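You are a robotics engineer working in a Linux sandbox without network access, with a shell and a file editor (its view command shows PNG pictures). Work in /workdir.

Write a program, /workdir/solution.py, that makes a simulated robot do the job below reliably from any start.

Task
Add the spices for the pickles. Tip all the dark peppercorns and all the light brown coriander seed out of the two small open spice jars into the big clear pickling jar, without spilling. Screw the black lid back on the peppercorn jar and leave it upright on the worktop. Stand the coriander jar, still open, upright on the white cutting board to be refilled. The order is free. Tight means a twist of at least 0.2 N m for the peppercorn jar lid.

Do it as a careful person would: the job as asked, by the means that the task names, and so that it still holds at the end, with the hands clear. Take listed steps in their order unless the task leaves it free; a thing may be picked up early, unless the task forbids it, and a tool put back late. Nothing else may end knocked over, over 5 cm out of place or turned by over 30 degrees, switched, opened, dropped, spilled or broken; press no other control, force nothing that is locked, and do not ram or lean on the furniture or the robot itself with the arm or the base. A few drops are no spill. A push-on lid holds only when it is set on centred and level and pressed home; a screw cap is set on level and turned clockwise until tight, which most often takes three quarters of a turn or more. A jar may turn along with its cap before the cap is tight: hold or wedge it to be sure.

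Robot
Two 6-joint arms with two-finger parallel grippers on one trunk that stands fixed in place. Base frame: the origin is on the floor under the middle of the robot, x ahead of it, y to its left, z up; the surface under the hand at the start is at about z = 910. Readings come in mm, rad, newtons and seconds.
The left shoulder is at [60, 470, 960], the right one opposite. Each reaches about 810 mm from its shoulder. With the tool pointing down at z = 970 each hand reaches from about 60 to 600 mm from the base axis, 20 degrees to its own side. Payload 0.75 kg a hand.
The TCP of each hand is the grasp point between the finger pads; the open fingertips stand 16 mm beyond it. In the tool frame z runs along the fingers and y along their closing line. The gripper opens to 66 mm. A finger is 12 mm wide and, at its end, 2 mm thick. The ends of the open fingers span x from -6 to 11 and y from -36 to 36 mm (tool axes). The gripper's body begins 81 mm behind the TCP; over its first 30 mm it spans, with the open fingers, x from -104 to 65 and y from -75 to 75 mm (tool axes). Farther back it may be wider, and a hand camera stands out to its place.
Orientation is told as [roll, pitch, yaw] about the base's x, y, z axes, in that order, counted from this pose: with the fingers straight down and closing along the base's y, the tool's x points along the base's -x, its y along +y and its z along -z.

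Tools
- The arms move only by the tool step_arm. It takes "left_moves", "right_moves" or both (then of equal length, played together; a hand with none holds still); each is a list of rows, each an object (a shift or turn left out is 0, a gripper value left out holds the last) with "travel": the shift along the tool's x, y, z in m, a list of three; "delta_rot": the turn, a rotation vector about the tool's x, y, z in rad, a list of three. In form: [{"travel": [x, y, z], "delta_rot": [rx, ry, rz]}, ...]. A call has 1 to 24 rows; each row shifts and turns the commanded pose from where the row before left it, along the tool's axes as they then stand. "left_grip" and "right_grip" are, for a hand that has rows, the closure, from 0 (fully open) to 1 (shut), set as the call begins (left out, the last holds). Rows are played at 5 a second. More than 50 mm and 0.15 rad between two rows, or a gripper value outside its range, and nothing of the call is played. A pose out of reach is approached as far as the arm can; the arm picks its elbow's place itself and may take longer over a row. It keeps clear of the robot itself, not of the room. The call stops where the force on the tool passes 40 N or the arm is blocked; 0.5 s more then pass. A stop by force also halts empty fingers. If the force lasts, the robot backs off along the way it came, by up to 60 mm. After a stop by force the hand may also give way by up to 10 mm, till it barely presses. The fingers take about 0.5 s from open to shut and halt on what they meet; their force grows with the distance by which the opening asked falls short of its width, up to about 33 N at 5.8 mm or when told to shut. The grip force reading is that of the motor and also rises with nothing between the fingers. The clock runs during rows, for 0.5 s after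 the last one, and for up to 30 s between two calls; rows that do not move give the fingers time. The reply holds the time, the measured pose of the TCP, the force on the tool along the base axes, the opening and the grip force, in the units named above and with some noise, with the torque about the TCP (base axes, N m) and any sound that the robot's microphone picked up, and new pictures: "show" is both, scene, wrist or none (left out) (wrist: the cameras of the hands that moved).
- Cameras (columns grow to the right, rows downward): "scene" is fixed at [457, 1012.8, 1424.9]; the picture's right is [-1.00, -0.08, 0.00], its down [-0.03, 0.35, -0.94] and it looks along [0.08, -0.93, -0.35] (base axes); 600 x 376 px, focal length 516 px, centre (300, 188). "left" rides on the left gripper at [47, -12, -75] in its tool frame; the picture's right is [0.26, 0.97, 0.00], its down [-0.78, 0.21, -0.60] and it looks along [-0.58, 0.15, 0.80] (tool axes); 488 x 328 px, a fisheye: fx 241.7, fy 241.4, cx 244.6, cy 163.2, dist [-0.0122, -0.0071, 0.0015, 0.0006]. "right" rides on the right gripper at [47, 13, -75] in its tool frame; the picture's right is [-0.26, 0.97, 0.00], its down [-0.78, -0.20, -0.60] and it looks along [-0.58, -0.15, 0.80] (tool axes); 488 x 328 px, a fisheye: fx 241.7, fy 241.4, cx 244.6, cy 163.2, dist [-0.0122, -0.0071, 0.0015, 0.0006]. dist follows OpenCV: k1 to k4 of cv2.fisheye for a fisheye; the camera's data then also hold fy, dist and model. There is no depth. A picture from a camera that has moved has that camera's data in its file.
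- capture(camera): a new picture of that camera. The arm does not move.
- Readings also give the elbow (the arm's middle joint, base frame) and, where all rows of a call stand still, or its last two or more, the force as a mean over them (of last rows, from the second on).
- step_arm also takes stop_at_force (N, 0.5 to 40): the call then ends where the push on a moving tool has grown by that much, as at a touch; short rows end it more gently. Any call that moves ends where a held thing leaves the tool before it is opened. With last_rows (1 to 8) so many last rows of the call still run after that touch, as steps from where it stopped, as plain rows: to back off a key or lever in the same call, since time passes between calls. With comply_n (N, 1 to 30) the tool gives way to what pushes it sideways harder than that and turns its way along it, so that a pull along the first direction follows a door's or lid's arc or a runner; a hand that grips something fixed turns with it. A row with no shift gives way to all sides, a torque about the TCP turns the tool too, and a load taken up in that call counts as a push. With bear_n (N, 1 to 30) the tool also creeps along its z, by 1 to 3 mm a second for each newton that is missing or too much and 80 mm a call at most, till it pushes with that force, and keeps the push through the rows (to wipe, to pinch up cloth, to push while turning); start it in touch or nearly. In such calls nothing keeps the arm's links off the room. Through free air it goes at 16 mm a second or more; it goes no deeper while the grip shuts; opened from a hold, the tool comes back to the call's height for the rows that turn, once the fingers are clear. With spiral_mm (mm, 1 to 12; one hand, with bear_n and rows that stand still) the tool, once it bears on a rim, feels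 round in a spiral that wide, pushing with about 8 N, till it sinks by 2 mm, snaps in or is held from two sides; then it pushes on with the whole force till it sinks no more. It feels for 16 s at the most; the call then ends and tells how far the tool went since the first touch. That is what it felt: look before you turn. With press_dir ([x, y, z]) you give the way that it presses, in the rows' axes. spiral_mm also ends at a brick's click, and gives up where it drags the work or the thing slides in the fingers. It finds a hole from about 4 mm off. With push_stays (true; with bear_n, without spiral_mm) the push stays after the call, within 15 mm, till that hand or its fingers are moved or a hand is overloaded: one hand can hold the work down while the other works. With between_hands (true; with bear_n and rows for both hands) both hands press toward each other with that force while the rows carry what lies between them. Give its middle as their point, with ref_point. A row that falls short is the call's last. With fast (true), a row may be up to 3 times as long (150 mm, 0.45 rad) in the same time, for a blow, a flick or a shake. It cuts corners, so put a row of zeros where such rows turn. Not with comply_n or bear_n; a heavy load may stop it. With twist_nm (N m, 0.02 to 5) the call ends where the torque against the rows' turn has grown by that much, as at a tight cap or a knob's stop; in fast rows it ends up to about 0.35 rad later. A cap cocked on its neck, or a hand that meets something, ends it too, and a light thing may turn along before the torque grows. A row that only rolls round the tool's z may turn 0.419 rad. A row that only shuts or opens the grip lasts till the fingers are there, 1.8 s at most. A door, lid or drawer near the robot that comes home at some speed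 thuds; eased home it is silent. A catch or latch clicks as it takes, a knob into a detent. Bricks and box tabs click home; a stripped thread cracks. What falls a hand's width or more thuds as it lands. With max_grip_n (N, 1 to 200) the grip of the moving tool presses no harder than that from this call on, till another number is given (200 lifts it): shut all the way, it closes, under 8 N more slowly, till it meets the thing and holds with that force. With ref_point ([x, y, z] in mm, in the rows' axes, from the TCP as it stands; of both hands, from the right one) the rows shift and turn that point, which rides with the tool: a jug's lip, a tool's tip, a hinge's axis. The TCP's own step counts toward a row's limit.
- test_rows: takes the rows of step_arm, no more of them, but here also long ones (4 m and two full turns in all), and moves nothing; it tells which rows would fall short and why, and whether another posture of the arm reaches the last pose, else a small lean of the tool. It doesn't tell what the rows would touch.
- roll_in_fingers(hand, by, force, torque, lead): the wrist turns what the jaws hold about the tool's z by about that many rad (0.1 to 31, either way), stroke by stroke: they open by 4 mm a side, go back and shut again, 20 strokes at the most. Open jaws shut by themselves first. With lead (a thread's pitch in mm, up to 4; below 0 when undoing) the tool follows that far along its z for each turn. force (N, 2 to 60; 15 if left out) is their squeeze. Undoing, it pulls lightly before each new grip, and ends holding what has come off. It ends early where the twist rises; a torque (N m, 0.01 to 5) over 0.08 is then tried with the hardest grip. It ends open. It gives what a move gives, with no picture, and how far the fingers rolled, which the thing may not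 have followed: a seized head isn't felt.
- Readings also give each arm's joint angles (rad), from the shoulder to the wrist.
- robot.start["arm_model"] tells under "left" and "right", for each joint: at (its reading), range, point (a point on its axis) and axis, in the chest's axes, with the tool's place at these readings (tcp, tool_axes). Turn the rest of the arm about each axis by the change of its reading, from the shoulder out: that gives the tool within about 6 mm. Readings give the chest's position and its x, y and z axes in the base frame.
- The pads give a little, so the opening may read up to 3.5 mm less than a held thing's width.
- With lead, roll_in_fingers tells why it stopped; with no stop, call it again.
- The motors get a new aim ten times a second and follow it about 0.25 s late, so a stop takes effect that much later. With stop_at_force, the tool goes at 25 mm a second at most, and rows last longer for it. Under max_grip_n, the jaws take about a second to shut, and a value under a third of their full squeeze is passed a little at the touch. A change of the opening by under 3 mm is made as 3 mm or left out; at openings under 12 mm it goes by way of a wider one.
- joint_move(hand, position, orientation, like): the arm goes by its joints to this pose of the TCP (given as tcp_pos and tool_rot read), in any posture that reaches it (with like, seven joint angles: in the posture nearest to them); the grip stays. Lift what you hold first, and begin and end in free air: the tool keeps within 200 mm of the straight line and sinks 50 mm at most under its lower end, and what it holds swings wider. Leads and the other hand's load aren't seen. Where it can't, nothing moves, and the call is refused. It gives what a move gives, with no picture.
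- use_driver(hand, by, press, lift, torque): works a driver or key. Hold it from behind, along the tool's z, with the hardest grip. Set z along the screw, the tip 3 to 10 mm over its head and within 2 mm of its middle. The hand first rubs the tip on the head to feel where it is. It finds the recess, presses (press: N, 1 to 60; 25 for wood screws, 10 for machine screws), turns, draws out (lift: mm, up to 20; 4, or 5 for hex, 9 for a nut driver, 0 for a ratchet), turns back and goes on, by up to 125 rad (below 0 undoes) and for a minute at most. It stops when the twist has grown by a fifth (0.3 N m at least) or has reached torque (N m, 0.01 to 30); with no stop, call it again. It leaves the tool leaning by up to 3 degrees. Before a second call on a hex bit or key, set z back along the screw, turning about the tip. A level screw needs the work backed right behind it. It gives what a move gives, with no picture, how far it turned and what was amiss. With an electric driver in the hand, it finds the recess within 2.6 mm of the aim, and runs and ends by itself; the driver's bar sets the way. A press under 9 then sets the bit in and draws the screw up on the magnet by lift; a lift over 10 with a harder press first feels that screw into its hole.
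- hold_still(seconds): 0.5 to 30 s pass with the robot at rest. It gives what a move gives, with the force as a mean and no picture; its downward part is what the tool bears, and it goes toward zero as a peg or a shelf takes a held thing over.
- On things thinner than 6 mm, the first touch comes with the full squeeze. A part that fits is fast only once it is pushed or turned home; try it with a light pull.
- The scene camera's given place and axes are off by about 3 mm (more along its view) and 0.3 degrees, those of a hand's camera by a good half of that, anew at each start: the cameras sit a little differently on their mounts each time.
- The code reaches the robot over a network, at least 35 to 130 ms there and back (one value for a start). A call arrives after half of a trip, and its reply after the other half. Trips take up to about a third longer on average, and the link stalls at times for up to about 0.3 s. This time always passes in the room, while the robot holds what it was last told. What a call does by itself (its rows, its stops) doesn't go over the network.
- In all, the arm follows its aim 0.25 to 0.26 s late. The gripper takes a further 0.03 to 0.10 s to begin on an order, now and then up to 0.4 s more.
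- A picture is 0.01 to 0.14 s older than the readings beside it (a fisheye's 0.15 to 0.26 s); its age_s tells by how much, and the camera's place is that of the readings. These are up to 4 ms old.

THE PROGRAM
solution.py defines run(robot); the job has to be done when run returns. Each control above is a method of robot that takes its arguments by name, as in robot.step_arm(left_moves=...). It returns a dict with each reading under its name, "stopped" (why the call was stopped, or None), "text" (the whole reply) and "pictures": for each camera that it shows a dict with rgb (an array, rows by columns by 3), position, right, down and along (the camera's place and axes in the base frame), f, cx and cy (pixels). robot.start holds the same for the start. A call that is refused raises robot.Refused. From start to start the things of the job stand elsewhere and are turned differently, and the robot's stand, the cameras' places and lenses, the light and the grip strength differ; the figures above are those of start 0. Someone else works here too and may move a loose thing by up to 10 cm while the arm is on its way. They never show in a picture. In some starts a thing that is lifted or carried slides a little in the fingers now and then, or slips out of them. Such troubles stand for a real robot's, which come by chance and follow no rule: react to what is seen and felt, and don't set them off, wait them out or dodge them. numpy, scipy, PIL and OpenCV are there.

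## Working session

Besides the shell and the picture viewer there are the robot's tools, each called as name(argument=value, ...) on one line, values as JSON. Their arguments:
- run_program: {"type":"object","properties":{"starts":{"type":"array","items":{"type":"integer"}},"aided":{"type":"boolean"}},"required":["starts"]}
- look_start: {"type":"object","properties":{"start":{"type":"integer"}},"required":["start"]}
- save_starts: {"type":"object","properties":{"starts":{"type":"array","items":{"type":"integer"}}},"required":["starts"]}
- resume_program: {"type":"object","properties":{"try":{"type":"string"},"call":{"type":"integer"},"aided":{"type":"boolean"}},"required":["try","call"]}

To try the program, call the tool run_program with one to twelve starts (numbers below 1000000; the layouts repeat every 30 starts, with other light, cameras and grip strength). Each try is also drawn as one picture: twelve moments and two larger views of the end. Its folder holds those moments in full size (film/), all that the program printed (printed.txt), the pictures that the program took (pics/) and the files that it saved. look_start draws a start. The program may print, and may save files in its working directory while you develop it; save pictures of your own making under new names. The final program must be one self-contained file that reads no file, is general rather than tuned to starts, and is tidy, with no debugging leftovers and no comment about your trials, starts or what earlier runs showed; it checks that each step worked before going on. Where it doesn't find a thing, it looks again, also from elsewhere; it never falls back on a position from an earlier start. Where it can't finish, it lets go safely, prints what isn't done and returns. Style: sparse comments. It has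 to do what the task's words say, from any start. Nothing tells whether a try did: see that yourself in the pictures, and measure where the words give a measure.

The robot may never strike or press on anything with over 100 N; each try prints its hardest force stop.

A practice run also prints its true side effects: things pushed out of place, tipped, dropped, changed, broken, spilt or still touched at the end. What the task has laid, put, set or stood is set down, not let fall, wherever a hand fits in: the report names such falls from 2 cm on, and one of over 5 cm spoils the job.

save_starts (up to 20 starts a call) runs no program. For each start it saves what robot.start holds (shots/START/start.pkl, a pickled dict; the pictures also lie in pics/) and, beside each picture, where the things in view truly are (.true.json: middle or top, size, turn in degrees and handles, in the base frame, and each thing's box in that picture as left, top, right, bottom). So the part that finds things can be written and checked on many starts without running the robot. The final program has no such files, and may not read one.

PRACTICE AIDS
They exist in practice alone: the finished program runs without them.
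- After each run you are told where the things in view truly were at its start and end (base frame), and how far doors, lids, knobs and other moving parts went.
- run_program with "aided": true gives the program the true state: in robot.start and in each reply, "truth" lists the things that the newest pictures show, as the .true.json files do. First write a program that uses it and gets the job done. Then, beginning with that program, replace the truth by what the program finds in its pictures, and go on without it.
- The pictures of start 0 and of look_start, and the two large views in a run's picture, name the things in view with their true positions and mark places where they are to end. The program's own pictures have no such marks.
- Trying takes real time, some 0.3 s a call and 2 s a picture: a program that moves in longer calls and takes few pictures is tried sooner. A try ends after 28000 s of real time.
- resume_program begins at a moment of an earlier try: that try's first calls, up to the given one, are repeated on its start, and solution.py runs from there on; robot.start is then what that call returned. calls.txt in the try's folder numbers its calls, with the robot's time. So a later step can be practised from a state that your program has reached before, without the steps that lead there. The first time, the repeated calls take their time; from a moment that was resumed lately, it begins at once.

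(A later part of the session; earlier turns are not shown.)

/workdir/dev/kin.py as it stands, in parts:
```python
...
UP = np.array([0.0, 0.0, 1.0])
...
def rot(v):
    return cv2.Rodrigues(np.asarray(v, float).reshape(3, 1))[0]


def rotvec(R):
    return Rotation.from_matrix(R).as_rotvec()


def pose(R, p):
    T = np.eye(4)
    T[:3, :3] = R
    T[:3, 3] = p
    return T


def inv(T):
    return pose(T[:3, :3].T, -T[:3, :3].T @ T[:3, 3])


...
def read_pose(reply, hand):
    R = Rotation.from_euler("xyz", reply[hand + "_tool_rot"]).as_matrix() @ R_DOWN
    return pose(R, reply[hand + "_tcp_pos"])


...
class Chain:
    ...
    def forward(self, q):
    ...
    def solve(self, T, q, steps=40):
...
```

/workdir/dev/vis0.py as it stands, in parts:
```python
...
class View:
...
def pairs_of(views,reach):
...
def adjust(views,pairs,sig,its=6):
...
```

run_program(starts=[0,1,2], aided=true)

```text
start 0: the program ran to its end; ended at 100 s after 89 calls; force stops 0; side effects: none; picture: runs/004_start0/film.png
truly, at the start (base frame, mm): peppercorn jar middle [492.0, 271.0, 956.0], turned 98.0 degrees; pickling jar middle [494.0, 95.0, 1005.0], turned -160.0 degrees; coriander jar middle [398.0, -175.0, 956.0], turned -99.0 degrees; peppercorn jar lid middle [380.0, 170.0, 917.0], turned -90.0 degrees; pickling cucumber middle [610.0, -287.0, 934.0], turned -132.0 degrees; top drawer middle [509.0, 478.0, 784.0], slid to 0.0 (shut 0.0, open 475.0); jar lid middle [650.0, 390.0, 916.0], turned -90.0 degrees
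truly, at the end (base frame, mm): peppercorn jar middle [492.0, 271.0, 956.0], turned 98.0 degrees; pickling jar middle [494.0, 95.0, 1005.0], turned -160.0 degrees; coriander jar middle [398.0, -175.0, 956.0], turned -99.0 degrees; peppercorn jar lid middle [380.0, 170.0, 917.0], turned -90.0 degrees; pickling cucumber middle [610.0, -287.0, 934.0], turned -132.0 degrees; top drawer middle [509.0, 478.0, 784.0], slid to 0.0 (shut 0.0, open 475.0); jar lid middle [650.0, 390.0, 916.0], turned -90.0 degrees
truly, parts that move: top drawer slides from 0 (shut) to 475 (open) mm: 0 at the start, 0 to 0 on the way, 0 at the end; kitchen scale tare button slides from 0 (shut) to 2 (open) mm: -0 at the start, -0 to -0 on the way, -0 at the end
1] [-0.4  0.2 -0.1] None
right 62.9 63.7 [ 0.11 -0.45  1.66  0.87  1.51  1.86] [ 0.004  0.018  0.004 -0.003 -0.006  0.001] [ 5.4  1.3 -6.2] [ 0.1 -0.  -0. ] None
right 64.9 65.6 [ 0.15 -0.36  1.73  0.66  1.22  1.24] [-0.003 -0.003  0.004  0.005  0.006 -0.   ] [-1.3 -0.5 -0.4] [-0.5  0.3 -0.2] None
right 67.0 67.7 [ 0.68 -0.07  1.28  0.62  1.11  1.79] [-0.003  0.001  0.012 -0.002  0.01  -0.002] [ 0.4 -1.1 -6.9] [-0.4 -0.2  0. ] None
right 69.2 69.9 [0.69 0.02 1.13 0.46 0.98 2.75] [-0.003  0.002  0.013 -0.001  0.008 -0.004] [ 1.2 -0.8 -8.5] [-0.3  0.1  0.4] None
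right 71.1 71.9 [ 0.53 -0.31  1.55  0.1   1.12  2.29] [-0.001  0.029 -0.001  0.007  0.002  0.   ] [  5.7   4.4 -10.3] [ 0.2 -0.  -1. ] None
right 73.2 73.9 [ 0.71 -0.53  1.99  0.49  0.62  2.13] [ 0.     0.022  0.003 -0.007  0.003  0.003] [  4.    2.4 -10.2] [-0.3  0.2 -0.1] None
right 76.3 77.0 [0.87 0.45 0.55 0.27 1.48 2.39] [-0.002  0.005  0.012 -0.    -0.001 -0.007] [ 2.2  0.1 -7.1] [-0.3  0.3  0.2] None
right 78.6 79.3 [0.83 0.6  0.33 0.52 1.28 1.29] [ 0.005  0.001  0.023 -0.006 -0.005 -0.001] [ 1.3  2.5 -8.5] [-0.8  0.5 -0.6] None
right 81.8 82.5 [ 0.95  0.07  1.06 -0.19  1.62 -1.01] [-0.004  0.037 -0.002  0.004 -0.     0.001] [  5.4   6.7 -15.9] [ 0.4 -0.1  0.4] None
right 84.3 85.1 [ 0.98  0.1   1.04 -0.21  1.69 -2.51] [-0.001  0.007  0.005  0.003  0.001  0.001] [ 0.9  0.4 -4.9] [-0.5  0.6  0. ] None
right 86.1 86.9 [ 0.99 -0.15  1.1  -0.44  1.85 -2.74] [-0.004  0.026 -0.001  0.007 -0.002  0.009] [ 4.4  7.4 -8.4] [ 0.4 -0.6  0.2] None
right 88.3 89.1 [ 0.46 -0.32  1.24  0.22  1.64 -1.85] [ 0.002  0.023  0.    -0.002  0.006 -0.004] [ 5.   2.7 -8.1] [0.5 0.2 0.4] None
right 90.3 91.0 [ 0.15 -0.63  1.56 -0.06  1.48 -2.43] [0.007 0.014 0.    0.001 0.007 0.001] [ 3.5  2.4 -4.8] [-0.3 -0.1  0.3] None
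right 92.9 93.6 [ 0.33  0.22  0.58  0.37  2.   -2.49] [-0.002  0.     0.014 -0.004 -0.004  0.001] [ 2.  -1.3 -3.6] [ 0.   0.3 -0.3] None
right 94.7 95.5 [ 0.65  0.55  0.3   0.39  1.79 -2.72] [-0.003 -0.004  0.03  -0.002 -0.003  0.002] [ 1.6 -1.1 -7. ] [-0.1 -0.   0. ] None
right 97.0 97.7 [ 0.38  0.44  0.48 -0.17  1.91 -1.74] [ 0.007  0.045 -0.005 -0.002  0.001 -0.002] [  8.2   5.9 -20.1] [0.3 0.7 0.1] None
t: 99.7
left_tcp_pos: [302.6, 469.9, 1154.1]
left_tool_rot: [0.002, 0.025, 0.0]
left_wrist_force: [2.6, 0.3, 0.2]
left_ft_torque: [0.02, 0.05, -0.02]
left_gripper_width: 66.0
left_finger_force: 0.0
left_joint angles: [0.002, -0.323, 0.0, 1.587, -0.002, 1.902, 0.0]
left_elbow: [21.9, 470.0, 1262.9]
r

start 1: the program ran to its end; ended at 100 s after 89 calls; force stops 0; side effects: none; picture: runs/004_start1/film.png
truly, at the start (base frame, mm): peppercorn jar middle [438.0, 269.0, 956.0], turned 65.0 degrees; pickling jar middle [408.0, 15.0, 1005.0], turned -177.0 degrees; coriander jar middle [374.0, -153.0, 956.0], turned 25.0 degrees; cutting board top [649.0, -360.0, 920.0], turned -90.0 degrees; pickling cucumber middle [560.0, -337.0, 934.0], turned -132.0 degrees; kitchen scale tare button middle [574.0, 565.0, 929.0], slid to -0.0 (shut 0.0, open 2.0); pickling cucumber middle [536.0, -239.0, 935.0], turned -112.0 degrees; jar lid middle [600.0, 340.0, 916.0], turned -90.0 degrees; pickling cucumber middle [567.0, -255.0, 934.0], turned -113.0 degrees; peppercorn jar lid middle [330.0, 120.0, 917.0], turned -90.0 degrees; cutting board middle [649.0, -379.0, 915.0], turned -89.0 degrees; pickling cucumber middle [661.0, -361.0, 935.0], turned -174.0 degrees
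truly, at the end (base frame, mm): peppercorn jar middle [438.0, 269.0, 956.0], turned 65.0 degrees; pickling jar middle [408.0, 15.0, 1005.0], turned -177.0 degrees; coriander jar middle [374.0, -153.0, 956.0], turned 25.0 degrees; cutting board top [649.0, -360.0, 920.0], turned -90.0 degrees; pickling cucumber middle [560.0, -337.0, 934.0], turned -132.0 degrees; kitchen scale tare button middle [574.0, 565.0, 929.0], slid to -0.0 (shut 0.0, open 2.0); pickling cucumber middle [536.0, -239.0, 935.0], turned -112.0 degrees; jar lid middle [600.0, 340.0, 916.0], turned -90.0 degrees; pickling cucumber middle [567.0, -255.0, 934.0], turned -113.0 degrees; peppercorn jar lid middle [330.0, 120.0, 917.0], turned -90.0 degrees; cutting board middle [649.0, -379.0, 915.0], turned -89.0 degrees; pickling cucumber middle [661.0, -361.0, 935.0], turned -174.0 degrees; pickling cucumber middle [659.0, -313.0, 936.0], turned 173.0 degrees
truly, parts that move: kitchen scale tare button slides from 0 (shut) to 2 (open) mm: -0 at the start, -0 to -0 on the way, -0 at the end
.  0. ] None
right 63.2 63.9 [ 0.11 -0.45  1.66  0.87  1.51  1.86] [ 0.007  0.019  0.001 -0.005 -0.006  0.006] [ 5.8  1.7 -5.9] [-0.4  0.1  0.1] None
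right 65.1 65.9 [ 0.15 -0.36  1.73  0.66  1.22  1.24] [-0.001 -0.001 -0.001 -0.006  0.006  0.008] [-0.6 -1.4 -0.5] [-0.2  0.3 -0. ] None
right 67.2 68.0 [ 0.68 -0.07  1.28  0.62  1.11  1.79] [-0.002 -0.001  0.015 -0.004  0.002 -0.002] [ 1.  -1.1 -7.2] [-0.5 -0.1  0.7] None
right 69.4 70.1 [0.69 0.02 1.13 0.46 0.98 2.75] [-0.003 -0.     0.016  0.     0.003 -0.004] [ 1.  -0.4 -8. ] [-0.1 -0.4  0.4] None
right 71.3 72.1 [ 0.53 -0.31  1.55  0.1   1.12  2.29] [ 0.003  0.025  0.     0.002 -0.001  0.001] [  5.2   4.2 -10.3] [-0.3  0.4  0.5] None
right 73.4 74.1 [ 0.71 -0.53  1.99  0.49  0.62  2.13] [-0.004  0.022  0.001 -0.002  0.006 -0.003] [ 4.1  1.9 -9.2] [ 0.1  0.1 -0.4] None
right 76.5 77.2 [0.87 0.45 0.55 0.27 1.48 2.39] [ 0.     0.001  0.021 -0.005 -0.008  0.   ] [ 2.1  0.7 -7.2] [-0.2 -0.  -0.3] None
right 78.8 79.5 [0.83 0.6  0.33 0.52 1.28 1.29] [ 0.003  0.014  0.019 -0.003 -0.005  0.004] [  2.9   4.8 -14.7] [ 0.4  0.2 -0.5] None
right 81.9 82.7 [ 0.95  0.07  1.06 -0.19  1.62 -1.01] [-0.002  0.032  0.003  0.003 -0.007  0.006] [  5.5   6.9 -14.8] [-0.2 -0.   0.3] None
right 84.5 85.3 [ 0.98  0.1   1.04 -0.21  1.69 -2.51] [-0.003  0.005  0.008  0.003  0.003  0.001] [ 0.6 -0.5 -5.2] [-0.  -0.   0.1] None
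right 86.3 87.0 [ 0.99 -0.15  1.1  -0.44  1.85 -2.74] [-0.002  0.028 -0.004  0.002  0.003  0.005] [ 4.5  6.2 -7.5] [ 0.1  0.3 -0.5] None
right 88.5 89.2 [ 0.46 -0.32  1.24  0.22  1.64 -1.85] [ 0.004  0.023  0.    -0.004  0.006 -0.001] [ 5.5  2.4 -7.3] [-0.2  0.8 -0.5] None
right 90.4 91.2 [ 0.15 -0.63  1.56 -0.06  1.48 -2.43] [-0.002  0.014  0.     0.009  0.006 -0.003] [ 3.4  1.5 -4. ] [ 0.   0.1 -0.5] None
right 93.0 93.8 [ 0.33  0.22  0.58  0.37  2.   -2.49] [ 0.001  0.002  0.01  -0.009 -0.     0.006] [ 2.  -1.1 -3.7] [-0.2  0.2 -0.4] None
right 94.9 95.6 [ 0.65  0.55  0.3   0.39  1.79 -2.72] [-0.004 -0.001  0.026 -0.003 -0.005  0.   ] [ 2.9 -1.4 -6.7] [-0.   0.4 -0.4] None
right 97.1 97.8 [ 0.38  0.44  0.48 -0.17  1.91 -1.74] [ 0.005  0.038  0.007 -0.001 -0.004 -0.   ] [  8.1   5.5 -20.3] [-0.  -0.1  0.4] None
t: 99.8
left_tcp_pos: [302.5, 471.3, 1153.4]
left_tool_rot: [0.002, 0.028, -0.002]
left_wrist_force: [1.9, 0.5, 0.7]
left_ft_torque: [0.01, 0.03, -0.02]
left_gripper_width: 66.1
left_finger_force: 0.1
left_joint angles: [-0.003, -0.321, 0.0, 1.588, -0.002, 1.902, -0.005]
left_elbow: [22.1, 470.0, 12

start 2: the program ran to its end; ended at 104 s after 89 calls; force stops 0; side effects: none; picture: runs/004_start2/film.png
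truly, at the start (base frame, mm): peppercorn jar middle [428.0, 315.0, 956.0], turned 157.0 degrees; pickling jar middle [504.0, 76.0, 1005.0], turned 25.0 degrees; coriander jar middle [366.0, -132.0, 956.0], turned -22.0 degrees; cutting board top [699.0, -310.0, 920.0], turned -90.0 degrees; peppercorn jar lid middle [380.0, 170.0, 917.0], turned -90.0 degrees; pickling cucumber middle [610.0, -287.0, 934.0], turned -132.0 degrees; top drawer middle [509.0, 478.0, 784.0], slid to 0.0 (shut 0.0, open 475.0); jar lid middle [650.0, 390.0, 916.0], turned -90.0 degrees
truly, at the end (base frame, mm): peppercorn jar middle [428.0, 315.0, 956.0], turned 157.0 degrees; pickling jar middle [504.0, 76.0, 1005.0], turned 25.0 degrees; coriander jar middle [366.0, -132.0, 956.0], turned -22.0 degrees; cutting board top [699.0, -310.0, 920.0], turned -90.0 degrees; peppercorn jar lid middle [380.0, 170.0, 917.0], turned -90.0 degrees; pickling cucumber middle [610.0, -287.0, 934.0], turned -132.0 degrees; top drawer middle [509.0, 478.0, 784.0], slid to 0.0 (shut 0.0, open 475.0); jar lid middle [650.0, 390.0, 916.0], turned -90.0 degrees
truly, parts that move: top drawer slides from 0 (shut) to 475 (open) mm: 0 at the start, 0 to 0 on the way, 0 at the end; kitchen scale tare button slides from 0 (shut) to 2 (open) mm: -0 at the start, -0 to -0 on the way, -0 at the end
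-0.2] None
right 65.9 66.7 [ 0.11 -0.45  1.66  0.87  1.51  1.86] [-0.002  0.023  0.001  0.002 -0.001  0.001] [ 6.2  0.8 -5.8] [ 0.5 -0.3 -0.4] None
right 68.0 68.8 [ 0.15 -0.36  1.73  0.66  1.22  1.24] [-0.003 -0.001  0.002  0.001  0.006  0.001] [-0.9 -0.6 -0.4] [-0.1 -0.1 -0.5] None
right 70.1 70.9 [ 0.68 -0.07  1.28  0.62  1.11  1.79] [-0.002 -0.001  0.013 -0.004  0.007  0.   ] [-0.3 -1.2 -6.5] [ 0.1 -0.3  0.3] None
right 72.5 73.2 [0.69 0.02 1.13 0.46 0.98 2.75] [-0.003 -0.     0.018  0.006  0.003 -0.009] [ 0.5 -0.1 -8. ] [-0.3 -0.1  0. ] None
right 74.5 75.3 [ 0.53 -0.31  1.55  0.1   1.12  2.29] [ 0.003  0.023  0.006  0.    -0.007  0.005] [  5.3   4.4 -10.6] [-0.1 -0.1 -0.2] None
right 76.7 77.5 [ 0.71 -0.53  1.99  0.49  0.62  2.13] [ 0.001  0.024  0.    -0.011  0.01   0.01 ] [  3.6   2.7 -10.5] [-0.3  0.2 -0.4] None
right 79.9 80.7 [0.87 0.45 0.55 0.27 1.48 2.39] [ 0.    -0.001  0.021 -0.003 -0.008 -0.002] [ 1.6  0.7 -7.1] [-0.4 -0.3  0.8] None
right 82.3 83.1 [0.83 0.6  0.33 0.52 1.28 1.29] [ 0.005  0.003  0.018 -0.008 -0.002  0.006] [ 1.3  2.3 -8.7] [-0.7  0.4 -0.3] None
right 85.5 86.3 [ 0.95  0.07  1.06 -0.19  1.62 -1.01] [-0.002  0.037 -0.002  0.006 -0.003  0.004] [  5.4   7.5 -15.3] [-0.2  0.3 -0.1] None
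right 88.2 89.0 [ 0.98  0.1   1.04 -0.21  1.69 -2.51] [-0.001  0.007  0.012  0.001 -0.004  0.008] [ 1.3  0.9 -6.8] [-0.3  0.1  0. ] None
right 90.1 90.9 [ 0.99 -0.15  1.1  -0.44  1.85 -2.74] [-0.     0.026  0.003  0.005 -0.005  0.002] [ 4.9  7.8 -8.9] [-0.4  0.1 -0.2] None
right 92.4 93.2 [ 0.46 -0.32  1.24  0.22  1.64 -1.85] [ 0.004  0.023 -0.001 -0.004  0.008 -0.001] [ 5.3  2.9 -7.1] [-0.3  0.1 -0.6] None
right 94.4 95.2 [ 0.15 -0.63  1.56 -0.06  1.48 -2.43] [-0.005  0.014  0.     0.011  0.007 -0.001] [ 3.4  1.  -4.3] [-0.1  0.3 -0.3] None
right 97.1 97.9 [ 0.33  0.22  0.58  0.37  2.   -2.49] [-0.001  0.     0.012 -0.009 -0.006 -0.001] [ 2.7 -0.9 -3.5] [-0.1 -0.3  0.1] None
right 99.1 99.9 [ 0.65  0.55  0.3   0.39  1.79 -2.72] [-0.001  0.017 -0.004 -0.003  0.007  0.006] [ 3.6  0.7 -8.7] [-0.5  0.2  0.4] None
right 101.4 102.2 [ 0.38  0.44  0.48 -0.17  1.91 -1.74] [-0.     0.047 -0.005  0.008  0.005 -0.004] [  8.9   5.  -20.6] [-0.2  0.  -0.9] None
t: 104.3
left_tcp_pos: [302.1, 470.0, 1153.1]
left_tool_rot: [0.0, 0.028, -0.002]
left_wrist_force: [1.5, 0.2, 1.0]
left_ft_torque: [0.0, -0.03, 0.01]
left_gripper_width: 66.0
left_finger_force: 0.0
left_joint angles: [0.0, -0.323, 0.0, 1.59, 0.0, 1.902, -0.002]
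left_elbow: [20.9, 470.0, 1263.0]
rig
```

```bash
cd /workdir; ls runs; head -30 runs/004*/printed.txt
```

```text
003_start0
004_start0
004_start1
004_start2
==> runs/004_start0/printed.txt <==
left 1.9 2.7 [ 0.49 -0.03  0.89 -0.05  1.88  0.48] [-0.004  0.002  0.008  0.003  0.007 -0.005] [-0.2  0.8 -4.2] [0.2 0.2 0.3] None
left 4.0 4.7 [0.29 0.1  0.7  0.39 1.97 0.6 ] [ 0.005  0.002  0.008 -0.006 -0.003  0.001] [ 1.4 -1.  -3.1] [-0.2 -0.2 -0.1] None
left 5.9 6.6 [0.13 0.01 1.08 0.51 1.83 0.81] [ 0.004  0.036 -0.008 -0.008  0.01   0.002] [  7.8  -1.  -12.4] [-0.   0.2  0.2] None
refused it found no way there; nothing moved
left 8.0 8.7 [-0.11 -0.22  1.59  0.98  1.66  1.12] [ 0.003  0.027 -0.002 -0.012  0.002  0.001] [ 6.2  1.4 -9.5] [-0.1 -0.2  0.1] None
left 10.4 11.2 [ 0.77 -0.16  1.52  0.49  0.87  1.3 ] [-0.005  0.001  0.014  0.003  0.003 -0.005] [ 0.6  1.3 -6.4] [ 0.1  0.  -0.5] None
left 12.5 13.3 [ 0.9  -0.18  1.66  0.19  0.64  2.08] [-0.004  0.022  0.002  0.001  0.009 -0.002] [  3.9  -2.6 -12.2] [-0.2  0.4 -0.6] None
left 14.9 15.7 [0.54 0.35 0.82 0.7  1.39 2.62] [ 0.004  0.002  0.017 -0.012 -0.004 -0.004] [ 0.6 -1.1 -7.4] [ 0.1  0.5 -0.7] None
left 16.9 17.6 [0.55 0.42 0.56 0.36 1.79 2.28] [-0.003  0.003  0.014  0.002 -0.006 -0.   ] [ 2.1  0.4 -5.3] [ 0.  -0.6 -0.3] None
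left 20.6 21.3 [ 0.68  0.29  0.4   0.04  1.96 -0.77] [-0.004  0.024  0.028  0.004 -0.013  0.005] [  8.9  -6.7 -17.1] [ 0.4  0.2 -0.1] None
left 22.7 23.4 [ 0.94  0.25  0.72 -0.51  2.02 -1.37] [-0.003  0.036  0.001  0.009 -0.003  0.003] [  6.3  -8.5 -15.7] [-0.5  0.2  0.1] None
left 24.9 25.6 [ 0.65  0.11  0.82 -0.42  1.83 -2.33] [ 0.006  0.035  0.001 -0.001  0.006  0.006] [  6.7  -7.7 -15. ] [-0.4  0.   0.1] None
left 26.5 27.3 [ 0.65  0.24  0.86 -0.37  1.81 -2.45] [ 0.001  0.002  0.002 -0.     0.002  0.008] [-0.2  0.2 -1.5] [ 0.1 -0.4 -0.2] None
left 28.3 29.0 [ 0.54  0.15  0.83 -0.57  1.95 -2.63] [ 0.002  0.035  0.011  0.006 -0.003  0.001] [  8.2  -7.2 -16.7] [0.  0.2 0.1] None
left 30.3 31.0 [ 0.59  0.51  0.37 -0.19  1.93 -2.59] [-0.003  0.012  0.018 -0.001 -0.004  0.   ] [  3.4  -1.3 -10.6] [ 0.6  0.9 -0.4] None
left 32.6 33.4 [ 0.17  0.19  0.65  0.55  1.89 -2.79] [ 0.004  0.037 -0.003 -0.005  0.007  0.004] [ 10.   -2.3 -15.2] [-0.3 -0.1  0.2] None
left 34.7 35.4 [ 0.05 -0.02  1.16  0.46  1.81 -2.55] [ 0.001  0.031  0.002  0.004  0.005 -0.008] [  6.5  -1.5 -11.9] [-0.2  0.3  0.1] None
left 36.7 37.5 [ 0.1   0.37  0.66  0.45  1.85 -1.9 ] [-0.004  0.003  0.011 -0.001 -0.002 -0.003] [ 2.   1.9 -5.2] [-0.7 -0.1  0.4] None
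left 39.4 40.1 [ 0.58 -0.34  1.39 -0.54  1.73 -1.98] [-0.     0.024  0.002  0.003  0.005  0.001] [ 4.6 -3.6 -7.9] [0.1 0.1 0.1] None
left 41.3 42.0 [ 0.7  -0.53  1.62 -0.19  1.37 -1.77] [-0.005  0.019  0.002 -0.     0.005 -0.008] [ 4.3 -1.3 -6.7] [-0.2 -0.2 -0.2] None
left 43.3 44.1 [ 1.   -0.02  1.15 -0.49  1.39 -2.54] [-0.002 -0.003  0.017  0.003 -0.     0.011] [-0.4  0.3 -5.9] [-0.   0.7  0.5] None
left 46.2 47.0 [ 0.7  -0.16  1.32 -0.73  2.05 -0.66] [ 0.002  0.027 -0.001  0.01  -0.002 -0.003] [ 5.6 -6.6 -7.8] [-0.4  0.1  0.1] None
t: 48.5
left_tcp_pos: [305.0, 469.7, 1153.3]
left_tool_rot: [0.007, 0.035, -0.005]
left_wrist_force: [11.5, -1.5, 9.8]
left_ft_torque: [0.11, 0.4, 0.0]
left_gripper_width: 66.0
left_finger_force: 0.2
left_joint angles: [0.007, -0.309, 0.0, 1.58, -0.007, 1.908, -0.002]

==> runs/004_start1/printed.txt <==
left 2.0 2.7 [ 0.49 -0.03  0.89 -0.05  1.88  0.48] [-0.002 -0.001  0.018  0.001  0.002 -0.005] [-0.1  0.8 -4.9] [ 0.1 -0.1 -0.6] None
left 4.0 4.7 [0.29 0.1  0.7  0.39 1.97 0.6 ] [ 0.005 -0.002  0.02  -0.009 -0.008  0.001] [ 1.4 -0.9 -4.7] [ 0.1  0.1 -0.2] None
left 5.9 6.6 [0.13 0.01 1.08 0.51 1.83 0.81] [ 0.003  0.029 -0.002 -0.006  0.005 -0.   ] [  6.7  -1.  -10.8] [-0.1  0.3 -0.2] None
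refused it found no way there; nothing moved
left 8.0 8.8 [-0.11 -0.22  1.59  0.98  1.66  1.12] [ 0.003  0.027 -0.004 -0.009  0.004 -0.001] [ 5.7  0.7 -8.3] [ 0.1  0.2 -0.1] None
left 10.5 11.2 [ 0.77 -0.16  1.52  0.49  0.87  1.3 ] [-0.002  0.001  0.014 -0.001  0.004  0.002] [-0.1  1.  -7.7] [-0.1 -0.1  0.4] None
left 12.6 13.3 [ 0.9  -0.18  1.66  0.19  0.64  2.08] [-0.002  0.026 -0.     0.001  0.007 -0.002] [  4.1  -3.7 -13.1] [-0.3  0.  -0.4] None
left 15.0 15.7 [0.54 0.35 0.82 0.7  1.39 2.62] [ 0.004  0.007  0.011 -0.01  -0.001 -0.004] [ 0.9 -1.3 -8.8] [0.2 0.  0.3] None
left 16.9 17.8 [0.55 0.42 0.56 0.36 1.79 2.28] [-0.002  0.003  0.019 -0.005 -0.006  0.008] [ 2.5  0.5 -7.1] [ 0.1 -0.1 -0.5] None
left 20.8 21.5 [ 0.68  0.29  0.4   0.04  1.96 -0.77] [-0.002  0.032 -0.012 -0.001  0.015  0.003] [  6.2  -3.7 -11.7] [-0.2  0.1 -0.1] None
left 22.9 23.6 [ 0.94  0.25  0.72 -0.51  2.02 -1.37] [-0.003  0.035 -0.003  0.004 -0.003  0.003] [  6.3  -7.2 -13.6] [-0.1 -0.3 -0.1] None
left 25.1 25.8 [ 0.65  0.11  0.82 -0.42  1.83 -2.33] [ 0.001  0.032 -0.001  0.002  0.004  0.002] [  6.4  -6.2 -12.8] [ 0.2  0.2 -0.4] None
left 26.7 27.4 [ 0.65  0.24  0.86 -0.37  1.81 -2.45] [-0.001  0.006  0.006 -0.002 -0.003  0.004] [ 1.4  0.1 -3.4] [ 0.4 -0.2 -0.9] None
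left 28.4 29.2 [ 0.54  0.15  0.83 -0.57  1.95 -2.63] [ 0.     0.028  0.018  0.004 -0.007 -0.001] [  7.4  -5.3 -15.5] [ 0.1  0.2 -0. ] None
left 30.4 31.2 [ 0.59  0.51  0.37 -0.19  1.93 -2.59] [-0.001 -0.002  0.029 -0.004 -0.004 -0.002] [ 0.9  1.2 -6.7] [ 0.1 -0.1 -0.5] None
left 32.9 33.6 [ 0.17  0.19  0.65  0.55  1.89 -2.79] [ 0.004  0.03   0.004 -0.01   0.001 -0.001] [  9.3  -1.9 -13.8] [-0.   0.2 -0.2] None
left 34.9 35.7 [ 0.05 -0.02  1.16  0.46  1.81 -2.55] [ 0.001  0.028  0.     0.001  0.003 -0.005] [  6.4  -0.8 -10.3] [-0.2  0.   0. ] None
left 37.0 37.7 [ 0.1   0.37  0.66  0.45  1.85 -1.9 ] [-0.004  0.002  0.021 -0.001 -0.009 -0.003] [ 1.8  1.4 -6.3] [ 0.4  0.2 -0.6] None
left 39.6 40.3 [ 0.58 -0.34  1.39 -0.54  1.73 -1.98] [-0.002  0.023 -0.003  0.004  0.005 -0.001] [ 4.2 -3.2 -5.6] [ 0.5  0.1 -0.4] None
left 41.5 42.2 [ 0.7  -0.53  1.62 -0.19  1.37 -1.77] [-0.002  0.018 -0.002 -0.     0.007 -0.003] [ 3.3 -1.3 -5.3] [ 0.  -0.5 -0.1] None
left 43.5 44.3 [ 1.   -0.02  1.15 -0.49  1.39 -2.54] [-0.003  0.006  0.009  0.003  0.007 -0.   ] [ 0.8 -0.4 -6.7] [ 0.   0.5 -0.4] None
left 46.4 47.1 [ 0.7  -0.16  1.32 -0.73  2.05 -0.66] [ 0.004  0.023  0.     0.004 -0.006  0.001] [ 5.4 -6.  -6.6] [-0.2  0.   0.2] None
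t: 48.7
left_tcp_pos: [304.5, 471.2, 1153.4]
left_tool_rot: [0.006, 0.033, -0.005]
left_wrist_force: [11.0, -0.9, 10.9]
left_ft_torque: [0.1, 0.43, 0.02]
left_gripper_width: 66.1
left_finger_force: 0.2
left_joint angles: [0.002, -0.311, 0.0, 1.581, -0.007, 1.906, -0.007]

==> runs/004_start2/printed.txt <==
left 2.0 2.8 [ 0.49 -0.03  0.89 -0.05  1.88  0.48] [-0.002  0.006  0.006  0.001  0.005 -0.003] [ 1.1 -0.3 -4.2] [ 0.2  0.3 -0.3] None
left 4.1 4.9 [0.29 0.1  0.7  0.39 1.97 0.6 ] [ 0.001  0.004  0.01  -0.002  0.001 -0.003] [ 1.6 -0.3 -4.3] [-0.  -0.1 -0.3] None
left 6.1 6.9 [0.13 0.01 1.08 0.51 1.83 0.81] [ 0.003  0.032 -0.004 -0.004  0.005 -0.   ] [  7.7  -0.9 -11.9] [-0.4 -0.3  0.6] None
refused it found no way there; nothing moved
left 8.3 9.2 [-0.11 -0.22  1.59  0.98  1.66  1.12] [ 0.003  0.027 -0.004 -0.009  0.006 -0.001] [ 5.6  0.8 -8.3] [-0.1 -0.  -0.2] None
left 10.9 11.7 [ 0.77 -0.16  1.52  0.49  0.87  1.3 ] [ 0.    -0.001  0.021 -0.004 -0.001  0.002] [-0.3  1.2 -8.5] [-0.2 -0.2 -0.5] None
left 13.1 13.9 [ 0.9  -0.18  1.66  0.19  0.64  2.08] [-0.     0.022 -0.    -0.01   0.009  0.009] [  3.4  -2.9 -11.8] [-0.1  0.3 -0.4] None
left 15.6 16.4 [0.54 0.35 0.82 0.7  1.39 2.62] [ 0.002  0.002  0.023 -0.003 -0.004 -0.01 ] [ 0.7 -1.1 -9.2] [-0.4  0.4 -0. ] None
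left 17.8 18.6 [0.55 0.42 0.56 0.36 1.79 2.28] [-0.002  0.008  0.007  0.     0.003 -0.   ] [ 1.9  0.1 -5.7] [-0.1 -0.1 -0.9] None
left 21.7 22.5 [ 0.68  0.29  0.4   0.04  1.96 -0.77] [-0.004  0.036  0.006  0.004  0.003  0.005] [  9.1  -6.8 -17.5] [ 0.1  0.5 -0.1] None
left 23.9 24.7 [ 0.94  0.25  0.72 -0.51  2.02 -1.37] [-0.002  0.033  0.006  0.004 -0.003 -0.001] [  5.2  -7.3 -15.3] [ 0.4 -0.  -0.1] None
left 26.2 27.0 [ 0.65  0.11  0.82 -0.42  1.83 -2.33] [ 0.001  0.033 -0.003  0.002  0.006  0.006] [  6.8  -6.7 -13.5] [-0.3  0.7  0.5] None
left 27.9 28.7 [ 0.65  0.24  0.86 -0.37  1.81 -2.45] [-0.003  0.002 -0.001  0.003  0.002 -0.001] [ 0.6  0.3 -1.3] [-0.1  0.4  0.3] None
left 29.7 30.5 [ 0.54  0.15  0.83 -0.57  1.95 -2.63] [ 0.     0.032  0.014  0.007 -0.007  0.004] [  8.1  -6.8 -16.1] [ 0.3  0.6 -0.1] None
left 31.8 32.6 [ 0.59  0.51  0.37 -0.19  1.93 -2.59] [-0.001  0.01   0.006 -0.004  0.003 -0.002] [ 1.7 -0.1 -6.3] [ 0.4  0.2 -0.6] None
left 34.2 35.0 [ 0.17  0.19  0.65  0.55  1.89 -2.79] [ 0.     0.032  0.007 -0.003  0.     0.001] [ 10.1  -1.5 -15.1] [ 0.1  0.1 -0. ] None
left 36.4 37.2 [ 0.05 -0.02  1.16  0.46  1.81 -2.55] [-0.001  0.028  0.002 -0.003  0.001 -0.001] [  7.    0.3 -11.2] [-0.1  0.3  0.1] None
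left 38.5 39.4 [ 0.1   0.37  0.66  0.45  1.85 -1.9 ] [-0.002  0.003  0.014 -0.003 -0.004 -0.005] [ 1.4  0.7 -5.8] [0.1 0.5 0. ] None
left 41.3 42.1 [ 0.58 -0.34  1.39 -0.54  1.73 -1.98] [ 0.002  0.023 -0.001  0.001  0.005  0.002] [ 4.5 -3.6 -6.2] [ 0.1 -0.1 -0.2] None
left 43.3 44.1 [ 0.7  -0.53  1.62 -0.19  1.37 -1.77] [-0.     0.019 -0.002 -0.006  0.005 -0.001] [ 4.1 -2.  -5.2] [ 0.   0.2 -0. ] None
left 45.5 46.3 [ 1.   -0.02  1.15 -0.49  1.39 -2.54] [-0.002  0.001  0.016  0.004 -0.     0.004] [-0.1 -0.3 -7. ] [0.2 0.3 0.1] None
left 48.5 49.2 [ 0.7  -0.16  1.32 -0.73  2.05 -0.66] [ 0.002  0.023  0.     0.008 -0.006 -0.005] [ 5.7 -6.  -6.9] [-0.5  0.   0.2] None
t: 50.9
left_tcp_pos: [304.4, 469.6, 1152.9]
left_tool_rot: [0.004, 0.035, -0.007]
left_wrist_force: [12.6, 0.0, 11.4]
left_ft_torque: [0.05, 0.34, 0.04]
left_gripper_width: 66.0
left_finger_force: 0.0
left_joint angles: [0.005, -0.311, 0.0, 1.581, -0.003, 1.906, -0.003]
```

```bash
cd /workdir/dev; cat > t3.py <<'E'
from vis0 import *
import pickle,time,sys
out={}
for s in (0,1,2):
    L=pickle.load(open(f'../runs/004_start{s}/log.pkl','rb'))
    st=L[0][2]
    V=[];names=[];sig=[];R=[]
    for tag,cmd,r in L:
        for c,p in r['pictures'].items():
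            V.append(View(p)); names.append(c); sig.append((3,0.005) if c=='scene' else (25,0.1)); R.append(r)
    import vis0
    for reach in (28,8,4):
        if reach==8: pass
        P=pairs_of(V,reach); e=adjust(V,P,sig)
    print(s,e,V[0].T[:3,3]-V[0].read[:3,3])
    D={'left':[],'right':[]}
    for k,(v,n) in enumerate(zip(V,names)):
        cnt=sum(len(p[2]) for p in P if k in p[:2])
        if n=='scene' or cnt<200: continue
        c=Chain(st['arm_model'][n],np.array(st['chest position']))
        Tt=read_pose(R[k],n); q,_=c.solve(Tt,np.array(R[k][n+'_joint angles'])[c.keep])
        D[n].append((q,Tt,v.read,v.T))
    out[s]=(st['arm_model'],D)
pickle.dump(out,open('cal.pkl','wb'))
E
time python3 t3.py
cat > t4.py <<'E'
from kin import *
import pickle
np.set_printoptions(linewidth=200,suppress=True)
out=pickle.load(open('cal.pkl','rb'))
def links(c,q):
    R=np.eye(3); Rs=[R]
    for a,d in zip(c.axis,q-c.at):
        R=R@rot(a*d); Rs.append(R)
    return Rs
for s,(am,D) in out.items():
  for h in D:
    c=Chain(am[h],np.array([0,0,960.]))
    A=[];b=[];B=[];y=[]
    for q,Tt,Cr,Ct in D[h]:
        Tr=Ct@inv(Cr)@Tt; w=rotvec(Tr[:3,:3]@Tt[:3,:3].T); v=Tr[:3,3]-Tt[:3,3]
        Rs=links(c,q); A.append(np.hstack(Rs)); b.append(w); y.append(v)
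    A=np.vstack(A); b=np.degrees(np.concatenate(b)); y=np.concatenate(y)
    x=np.linalg.solve(A.T@A+0.01*np.eye(21),A.T@b); z=np.linalg.solve(A.T@A+0.01*np.eye(21),A.T@y)
    print(s,h,len(D[h]),'rot rms',b.std().round(2),(b-A@x).std().round(3),'pos',np.sqrt((y**2).mean()).round(1),(y-A@z).std().round(2)); print(x.reshape(7,3).round(1).tolist()); print(z.reshape(7,3).round(0).tolist())
E
python3 t4.py
```

```text
0 0.11247326187760899 [ 0.92517286 -1.32365138  3.11193386]
1 0.1092608346661858 [-1.59708014 -1.08909353  0.15134911]
2 0.12290567204579013 [-0.24087319  0.37381174 -0.24705167]
0 left 22 rot rms 1.82 0.04 pos 2.4 0.53
[[-0.0, -0.1, -0.3], [0.1, 0.0, -0.3], [-0.0, 0.0, -0.1], [1.1, 0.0, 0.5], [1.2, 0.1, 0.2], [0.1, 0.1, -0.9], [0.0, 0.0, -0.9]]
[[-5.0, -2.0, -0.0], [2.0, -1.0, -0.0], [2.0, -1.0, 1.0], [0.0, -1.0, 2.0], [1.0, 4.0, -2.0], [-0.0, 4.0, 1.0], [1.0, 1.0, 1.0]]
0 right 23 rot rms 2.1 0.061 pos 5.6 1.91
[[-0.5, 0.0, 1.1], [-0.1, -0.1, 1.1], [0.0, -0.1, -0.0], [-2.8, -0.1, -0.9], [-2.8, -0.7, -0.9], [0.0, -0.7, 0.2], [-0.1, -0.0, 0.2]]
[[-14.0, 2.0, 3.0], [2.0, 3.0, 3.0], [4.0, 3.0, -2.0], [0.0, 3.0, 1.0], [3.0, -10.0, -7.0], [6.0, -10.0, 2.0], [-2.0, 1.0, 2.0]]
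1 left 22 rot rms 3.41 0.049 pos 5.7 1.6
[[-0.5, -0.5, 1.0], [-0.2, 0.0, 1.0], [-0.0, 0.0, -0.0], [-3.1, 0.0, -0.9], [-3.0, 0.3, -1.2], [0.0, 0.3, -0.0], [0.2, -0.1, -0.0]]
[[12.0, 10.0, -1.0], [-2.0, 2.0, -1.0], [-5.0, 2.0, 3.0], [3.0, 2.0, -5.0], [-3.0, -11.0, 12.0], [-4.0, -11.0, -4.0], [-1.0, 0.0, -4.0]]
1 right 23 rot rms 1.82 0.04 pos 3.6 0.34
[[0.0, 0.0, -0.0], [-0.1, 0.0, -0.0], [0.0, 0.0, 0.0], [0.1, 0.0, 0.1], [0.1, -0.5, 0.1], [-0.0, -0.5, 1.5], [-0.0, -0.1, 1.5]]
[[-3.0, -7.0, 1.0], [-0.0, -0.0, 1.0], [-0.0, -0.0, 2.0], [1.0, -0.0, -0.0], [1.0, 0.0, 1.0], [3.0, 0.0, -1.0], [1.0, 2.0, -1.0]]
2 left 22 rot rms 2.08 0.043 pos 1.2 0.35
[[-0.2, 0.3, -0.0], [-0.0, -0.1, -0.0], [-0.0, -0.1, -0.0], [0.1, -0.1, 0.1], [0.2, 0.2, -0.1], [0.1, 0.2, 2.0], [-0.0, -0.2, 2.0]]
[[2.0, -1.0, -1.0], [0.0, -0.0, -1.0], [0.0, -0.0, -1.0], [-1.0, -0.0, 1.0], [-1.0, 0.0, 0.0], [0.0, 0.0, 1.0], [1.0, 1.0, 1.0]]
2 right 23 rot rms 0.45 0.038 pos 2.1 0.37
[[0.1, 0.2, -0.2], [-0.0, -0.1, -0.2], [0.0, -0.1, -0.0], [0.4, -0.1, 0.2], [0.4, 0.2, 0.2], [-0.0, 0.2, 0.4], [0.2, 0.0, 0.4]]
[[2.0, -1.0, -0.0], [-1.0, -0.0, -0.0], [-0.0, -0.0, 0.0], [0.0, -0.0, 0.0], [-0.0, 1.0, 2.0], [-2.0, 1.0, -2.0], [2.0, 1.0, -2.0]]
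real	7m21.806s
user	7m20.360s
sys	0m1.395s
```

```bash
cd /workdir/dev; cat > t4.py <<'E'
from kin import *
import pickle
from scipy.optimize import least_squares
np.set_printoptions(linewidth=200,suppress=True)
out=pickle.load(open('cal.pkl','rb'))
def tw(d): return pose(rot(d[3:]),d[:3])
for grav in (0,1):
 for s,(am,D) in out.items():
  for h in D:
    c=Chain(am[h],np.array([0,0,960.]))
    C=inv(D[h][0][1])@D[h][0][2]
    def res(x,pri=1):
        r=[]
        for q,Tt,Cr,Ct in D[h]:
            F,pts,ax=c.forward(q)
            tau=np.einsum('ij,ij->i',ax,np.cross(F[:3,3]-90*F[:3,2]-pts,-UP))/300
            M=c.forward(q+x[:6]+grav*tau*x[18:24])[0]; M[:3,3]+=x[6:9]
            B=pose(np.eye(3),c.point[1]); M=B@pose(rot(x[9:12]),[0,0,0])@inv(B)@M@C@tw(x[12:18])
            r+=[M[:3,3]-Ct[:3,3],300*rotvec(M[:3,:3]@Ct[:3,:3].T)]
        r=np.concatenate(r)
        return np.r_[r,0.5*x/np.array([.05]*6+[20]*3+[.004]*3+[2]*3+[.004]*3+[.02]*6)] if pri else r.reshape(-1,6)
    x=least_squares(res,np.zeros(24),x_scale='jac').x
    print(s,h,'rms',res(x,0).std(0).round(2),'dq',np.degrees(x[:6]).round(1),'shift',x[6:9].round(1),'tilt',np.degrees(x[9:12]).round(2),'mount',x[12:15].round(1),np.degrees(x[15:18]).round(2),np.degrees(x[19:23]).round(2) if grav else '')
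E
time python3 t4.py
```

```text
0 left rms [0.51 0.36 0.31 0.27 0.37 0.31] dq [ 0.6  0.3 -0.2 -2.5  0.2 -1.9] shift [-0.4 -2.8  1.5] tilt [ 0.08 -0.1  -0.  ] mount [ 1.1  1.6 -0.3] [0.01 0.05 0.04] 
0 right rms [0.57 0.53 0.48 0.39 0.43 0.35] dq [ 2.1  0.2 -0.1 -6.1 -1.4 -0.5] shift [-2.6 -0.3  2.8] tilt [-0.34 -0.1   0.01] mount [ 1.1 -0.3 -1.5] [-0.08 -0.15 -0.13] 
1 left rms [0.45 0.48 0.37 0.39 0.45 0.36] dq [-2.2  0.5 -0.2  6.6  0.6 -0.2] shift [3.4 3.7 0.2] tilt [-0.58 -0.48  0.01] mount [ 1.4 -3.3  1. ] [-0.14  0.1   0.06] 
1 right rms [0.62 0.59 0.47 0.36 0.35 0.2 ] dq [ 0.   0.1  0.1  0.2 -1.  -3. ] shift [-0.6 -5.9  3.5] tilt [ 0.13 -0.07  0.  ] mount [ 2.2 -0.9  1.4] [-0.15 -0.02 -0.07] 
2 left rms [0.56 0.25 0.37 0.34 0.37 0.23] dq [ 0.1 -0.2 -0.3 -0.2  0.4  4. ] shift [ 0.5 -1.  -2.1] tilt [-0.02  0.34 -0.  ] mount [0.9 1.6 0.2] [-0.11 -0.08 -0.11] 
2 right rms [0.48 0.24 0.36 0.21 0.31 0.22] dq [-0.3 -0.  -0.2  0.9  0.4 -0.8] shift [-0.6 -1.3 -0.5] tilt [ 0.08  0.14 -0.  ] mount [1.9 0.4 3.4] [0.08 0.12 0.06] 
0 left rms [0.51 0.36 0.31 0.27 0.34 0.31] dq [ 0.6  0.4 -0.5 -2.5  0.3 -1.9] shift [-0.6 -2.8  1.6] tilt [ 0.06 -0.07 -0.  ] mount [ 1.1  1.6 -0.3] [0.02 0.05 0.04] [-0.01  0.23  0.04 -0.1 ]
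0 right rms [0.47 0.39 0.48 0.4  0.38 0.32] dq [ 2.1 -0.  -0.3 -6.1 -1.3 -0.5] shift [-2.1 -0.2  2.8] tilt [-0.29 -0.13  0.01] mount [ 1.1 -0.4 -1.4] [-0.08 -0.13 -0.12] [ 0.17  0.28  0.26 -0.68]
1 left rms [0.44 0.45 0.41 0.38 0.43 0.35] dq [-2.2  0.4 -0.3  6.6  0.6 -0.2] shift [3.4 3.5 0.2] tilt [-0.61 -0.47  0.01] mount [ 1.4 -3.2  1. ] [-0.14  0.1   0.06] [ 0.09  0.09 -0.01 -0.05]
1 right rms [0.53 0.46 0.45 0.42 0.36 0.2 ] dq [ 0.  -0.  -0.3  0.1 -0.9 -3. ] shift [-0.4 -5.7  3.6] tilt [ 0.19 -0.07  0.  ] mount [ 2.2 -1.   1.5] [-0.14 -0.   -0.06] [ 0.13  0.37  0.25 -0.2 ]
2 left rms [0.53 0.24 0.35 0.29 0.32 0.27] dq [ 0.1 -0.  -0.4 -0.2  0.4  4. ] shift [ 0.1 -0.8 -2.1] tilt [ 0.02  0.39 -0.  ] mount [0.9 1.6 0. ] [-0.14 -0.09 -0.11] [-0.12  0.01 -0.3  -0.01]
2 right rms [0.46 0.25 0.34 0.22 0.28 0.23] dq [-0.3  0.  -0.5  0.9  0.4 -0.8] shift [-0.8 -1.3 -0.5] tilt [ 0.08  0.16 -0.  ] mount [2.  0.4 3.4] [0.09 0.13 0.06] [-0.01  0.2  -0.01 -0.03]
real	0m19.111s
user	0m19.195s
sys	0m0.068s
```

```bash
mkdir -p /workdir/dev/src && cd /workdir/dev
cat > src/a_geom.py <<'E'
"""Tip two spice jars into the pickling jar, cap the peppercorn jar, stand the other on the board.

Lengths are in mm. The arms are first calibrated on the worktop's own pattern; all later places are
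in that corrected frame.
"""
import itertools
import math

import cv2
import numpy as np
from scipy import ndimage, optimize
from scipy.spatial.transform import Rotation

DEG = math.pi / 180
UP = np.array([0.0, 0.0, 1.0])
FINGERS_DOWN = np.diag([-1.0, 1.0, -1.0])
TOP = 910.0


class Trouble(Exception):
    """A step cannot be done or did not work."""


# ---------------------------------------------------------------- geometry

def unit(v):
    v = np.asarray(v, float)
    return v / np.linalg.norm(v, axis=-1, keepdims=True)


def rot(v):
    return cv2.Rodrigues(np.array(v, float))[0]


def rotvec(R):
    return Rotation.from_matrix(R).as_rotvec()


def pose(R, p):
    T = np.eye(4)
    T[:3, :3] = R
    T[:3, 3] = p
    return T


def inv(T):
    return pose(T[:3, :3].T, -T[:3, :3].T @ T[:3, 3])


def apply(T, points):
    return np.asarray(points, float) @ T[:3, :3].T + T[:3, 3]


def shifted(T, d):
    return pose(T[:3, :3], T[:3, 3] + d)


def nudged(T, d):
    return pose(rot(d[3:]) @ T[:3, :3], T[:3, 3] + d[:3])


def difference(A, B):
    """The shift and turn that `nudged` needs to bring B to A."""
    return np.r_[A[:3, 3] - B[:3, 3], rotvec(A[:3, :3] @ B[:3, :3].T)]


def at(xy, height):
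    return np.array([xy[0], xy[1], TOP + height])


def heading(azimuth):
    return np.array([math.cos(azimuth), math.sin(azimuth), 0.0])


def tool_frame(azimuth, dip, roll=0.0):
    """Fingers toward `azimuth` and `dip` below level; at roll 0 the hand camera is underneath."""
    return rot(UP * azimuth) @ rot([0, dip + math.pi / 2, 0]) @ rot(UP * roll)


def line(A, B, step=20.0, turn=0.1):
    """Poses from A (left out) straight to B."""
    d = difference(B, A)
    n = max(1, math.ceil(np.linalg.norm(d[:3]) / step), math.ceil(np.linalg.norm(d[3:]) / turn))
    return [nudged(A, d * k / n) for k in range(1, n + 1)]


def about_y(a):
    c, s = math.cos(a), math.sin(a)
    return np.array([[c, 0, s], [0, 1, 0], [-s, 0, c]])


def about_z(a):
    c, s = math.cos(a), math.sin(a)
    return np.array([[c, -s, 0], [s, c, 0], [0, 0, 1]])


class Chain:
    """An elbow-up arm with a spherical wrist.

    Angles: heading, upper arm from the vertical, elbow, forearm roll, wrist bend, tool roll.
    """

    def __init__(self, model, chest):
        joints = [k for k, axis in enumerate(model["axis"]) if np.linalg.norm(axis) > 0.5]
        points = np.array(model["point"])[joints] + chest
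        tcp = np.array(model["tcp"]) + chest
        self.shoulder = points[1]
        self.upper, self.fore, self.tool = np.linalg.norm(
            np.diff([points[1], points[2], points[4], tcp], axis=0), axis=1)
        u, _, vt = np.linalg.svd(np.array(model["tool_axes"]).T)
        self.home = self.inverse(pose(u @ vt, tcp))
        turns = np.array([rotvec(self.forward(self.home + 0.1 * step)[:3, :3] @ (u @ vt).T)
                          for step in np.eye(6)])
        sign = np.sign(np.sum(turns * np.array(model["axis"])[joints], axis=1))
        travel = np.array(model["range"])[joints] - np.array(model["at"])[joints][:, None]
        self.low, self.high = np.sort(self.home[:, None] + sign[:, None] * travel, axis=1).T

    def links(self, a):
        """Elbow, wrist and tool pose."""
        plane = about_z(a[0])
        elbow = self.shoulder + self.upper * (plane @ about_y(a[1]))[:, 2]
        forearm = plane @ about_y(a[1] + a[2])
        wrist = elbow + self.fore * forearm[:, 2]
        R = forearm @ about_z(a[3]) @ about_y(a[4]) @ about_z(a[5])
        return elbow, wrist, pose(R, wrist + self.tool * R[:, 2])

    def forward(self, a):
        return self.links(a)[2]

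    def inverse(self, T):
        """Angles with the wrist bent forward; out of reach, the elbow comes back straight."""
        x, y, z = T[:3, 3] - self.tool * T[:3, 2] - self.shoulder
        out = math.hypot(x, y)
        cosine = (out ** 2 + z ** 2 - self.upper ** 2 - self.fore ** 2) / (2 * self.upper * self.fore)
        elbow = math.acos(max(-1.0, min(1.0, cosine)))
        lean = math.atan2(out, z) - math.atan2(self.fore * math.sin(elbow),
                                               self.upper + self.fore * math.cos(elbow))
        W = (about_z(math.atan2(y, x)) @ about_y(lean + elbow)).T @ T[:3, :3]
        return np.array([math.atan2(y, x), lean, elbow, math.atan2(W[1, 2], W[0, 2]),
                         math.acos(max(-1.0, min(1.0, W[2, 2]))), math.atan2(W[2, 1], -W[2, 0])])
E
cat > t5.py <<'E'
exec(open('src/a_geom.py').read())
import pickle
np.set_printoptions(linewidth=200,suppress=True,precision=3)
L=pickle.load(open('../runs/004_start0/log.pkl','rb')); st=L[0][2]
def read_pose(r,h): return pose(Rotation.from_euler("xyz", r[h + "_tool_rot"]).as_matrix()@FINGERS_DOWN,r[h+'_tcp_pos'])
for h,s in(('left',-1),('right',1)):
    c=Chain(st['arm_model'][h],np.array(st['chest position'])); print(c.shoulder,c.upper,c.fore,c.tool,c.home,c.low,c.high)
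    D=[]
    for _,_,r in L:
        q=np.delete(r[h+'_joint angles'],2)*[s,1,1,s,1,s]; D.append(c.inverse(read_pose(r,h))-q)
    print(np.mean(D,0),np.std(D,0))
    print(inv(read_pose(st,h))@pose(np.column_stack([st['pictures'][h][k] for k in('right','down','along')]),st['pictures'][h]['position']))
print(L[5][2]['left_tool_rot'],L[5][2]['left_tcp_pos'],L[5][2]['pictures']['left']['right'])
E
python3 t5.py
```

```text
[ 60. 470. 960.] 305.8239035785136 300.06960859107346 199.70383070937828 [-0.002 -0.141  1.388  0.002  1.9   -0.003] [-3.054 -1.62  -0.16  -3.054 -1.833 -3.055] [3.054 1.417 2.911 3.054 2.198 3.054]
[-0.     0.196 -0.196  0.    -0.    -0.001] [0.001 0.001 0.002 0.001 0.001 0.001]
[[  0.255  -0.776  -0.577  47.295]
 [  0.967   0.205   0.152 -13.201]
 [  0.     -0.597   0.803 -76.291]
 [  0.      0.      0.      1.   ]]
[  60. -470.  960.] 305.8949329426692 300.03858085252966 199.7034050786316 [-0.003 -0.14   1.388  0.003  1.899  0.002] [-3.055 -1.62  -0.161 -3.054 -1.833 -3.054] [3.054 1.417 2.911 3.054 2.198 3.055]
[-0.     0.195 -0.195 -0.    -0.001  0.001] [0.001 0.001 0.002 0.001 0.002 0.001]
[[ -0.257  -0.775  -0.577  47.84 ]
 [  0.967  -0.206  -0.153  12.489]
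 [ -0.001  -0.597   0.802 -75.425]
 [  0.      0.      0.      1.   ]]
[-0.981, 0.264, 0.54] [341.7, 101.5, 1216.3] [-0.667  0.229 -0.709]
```

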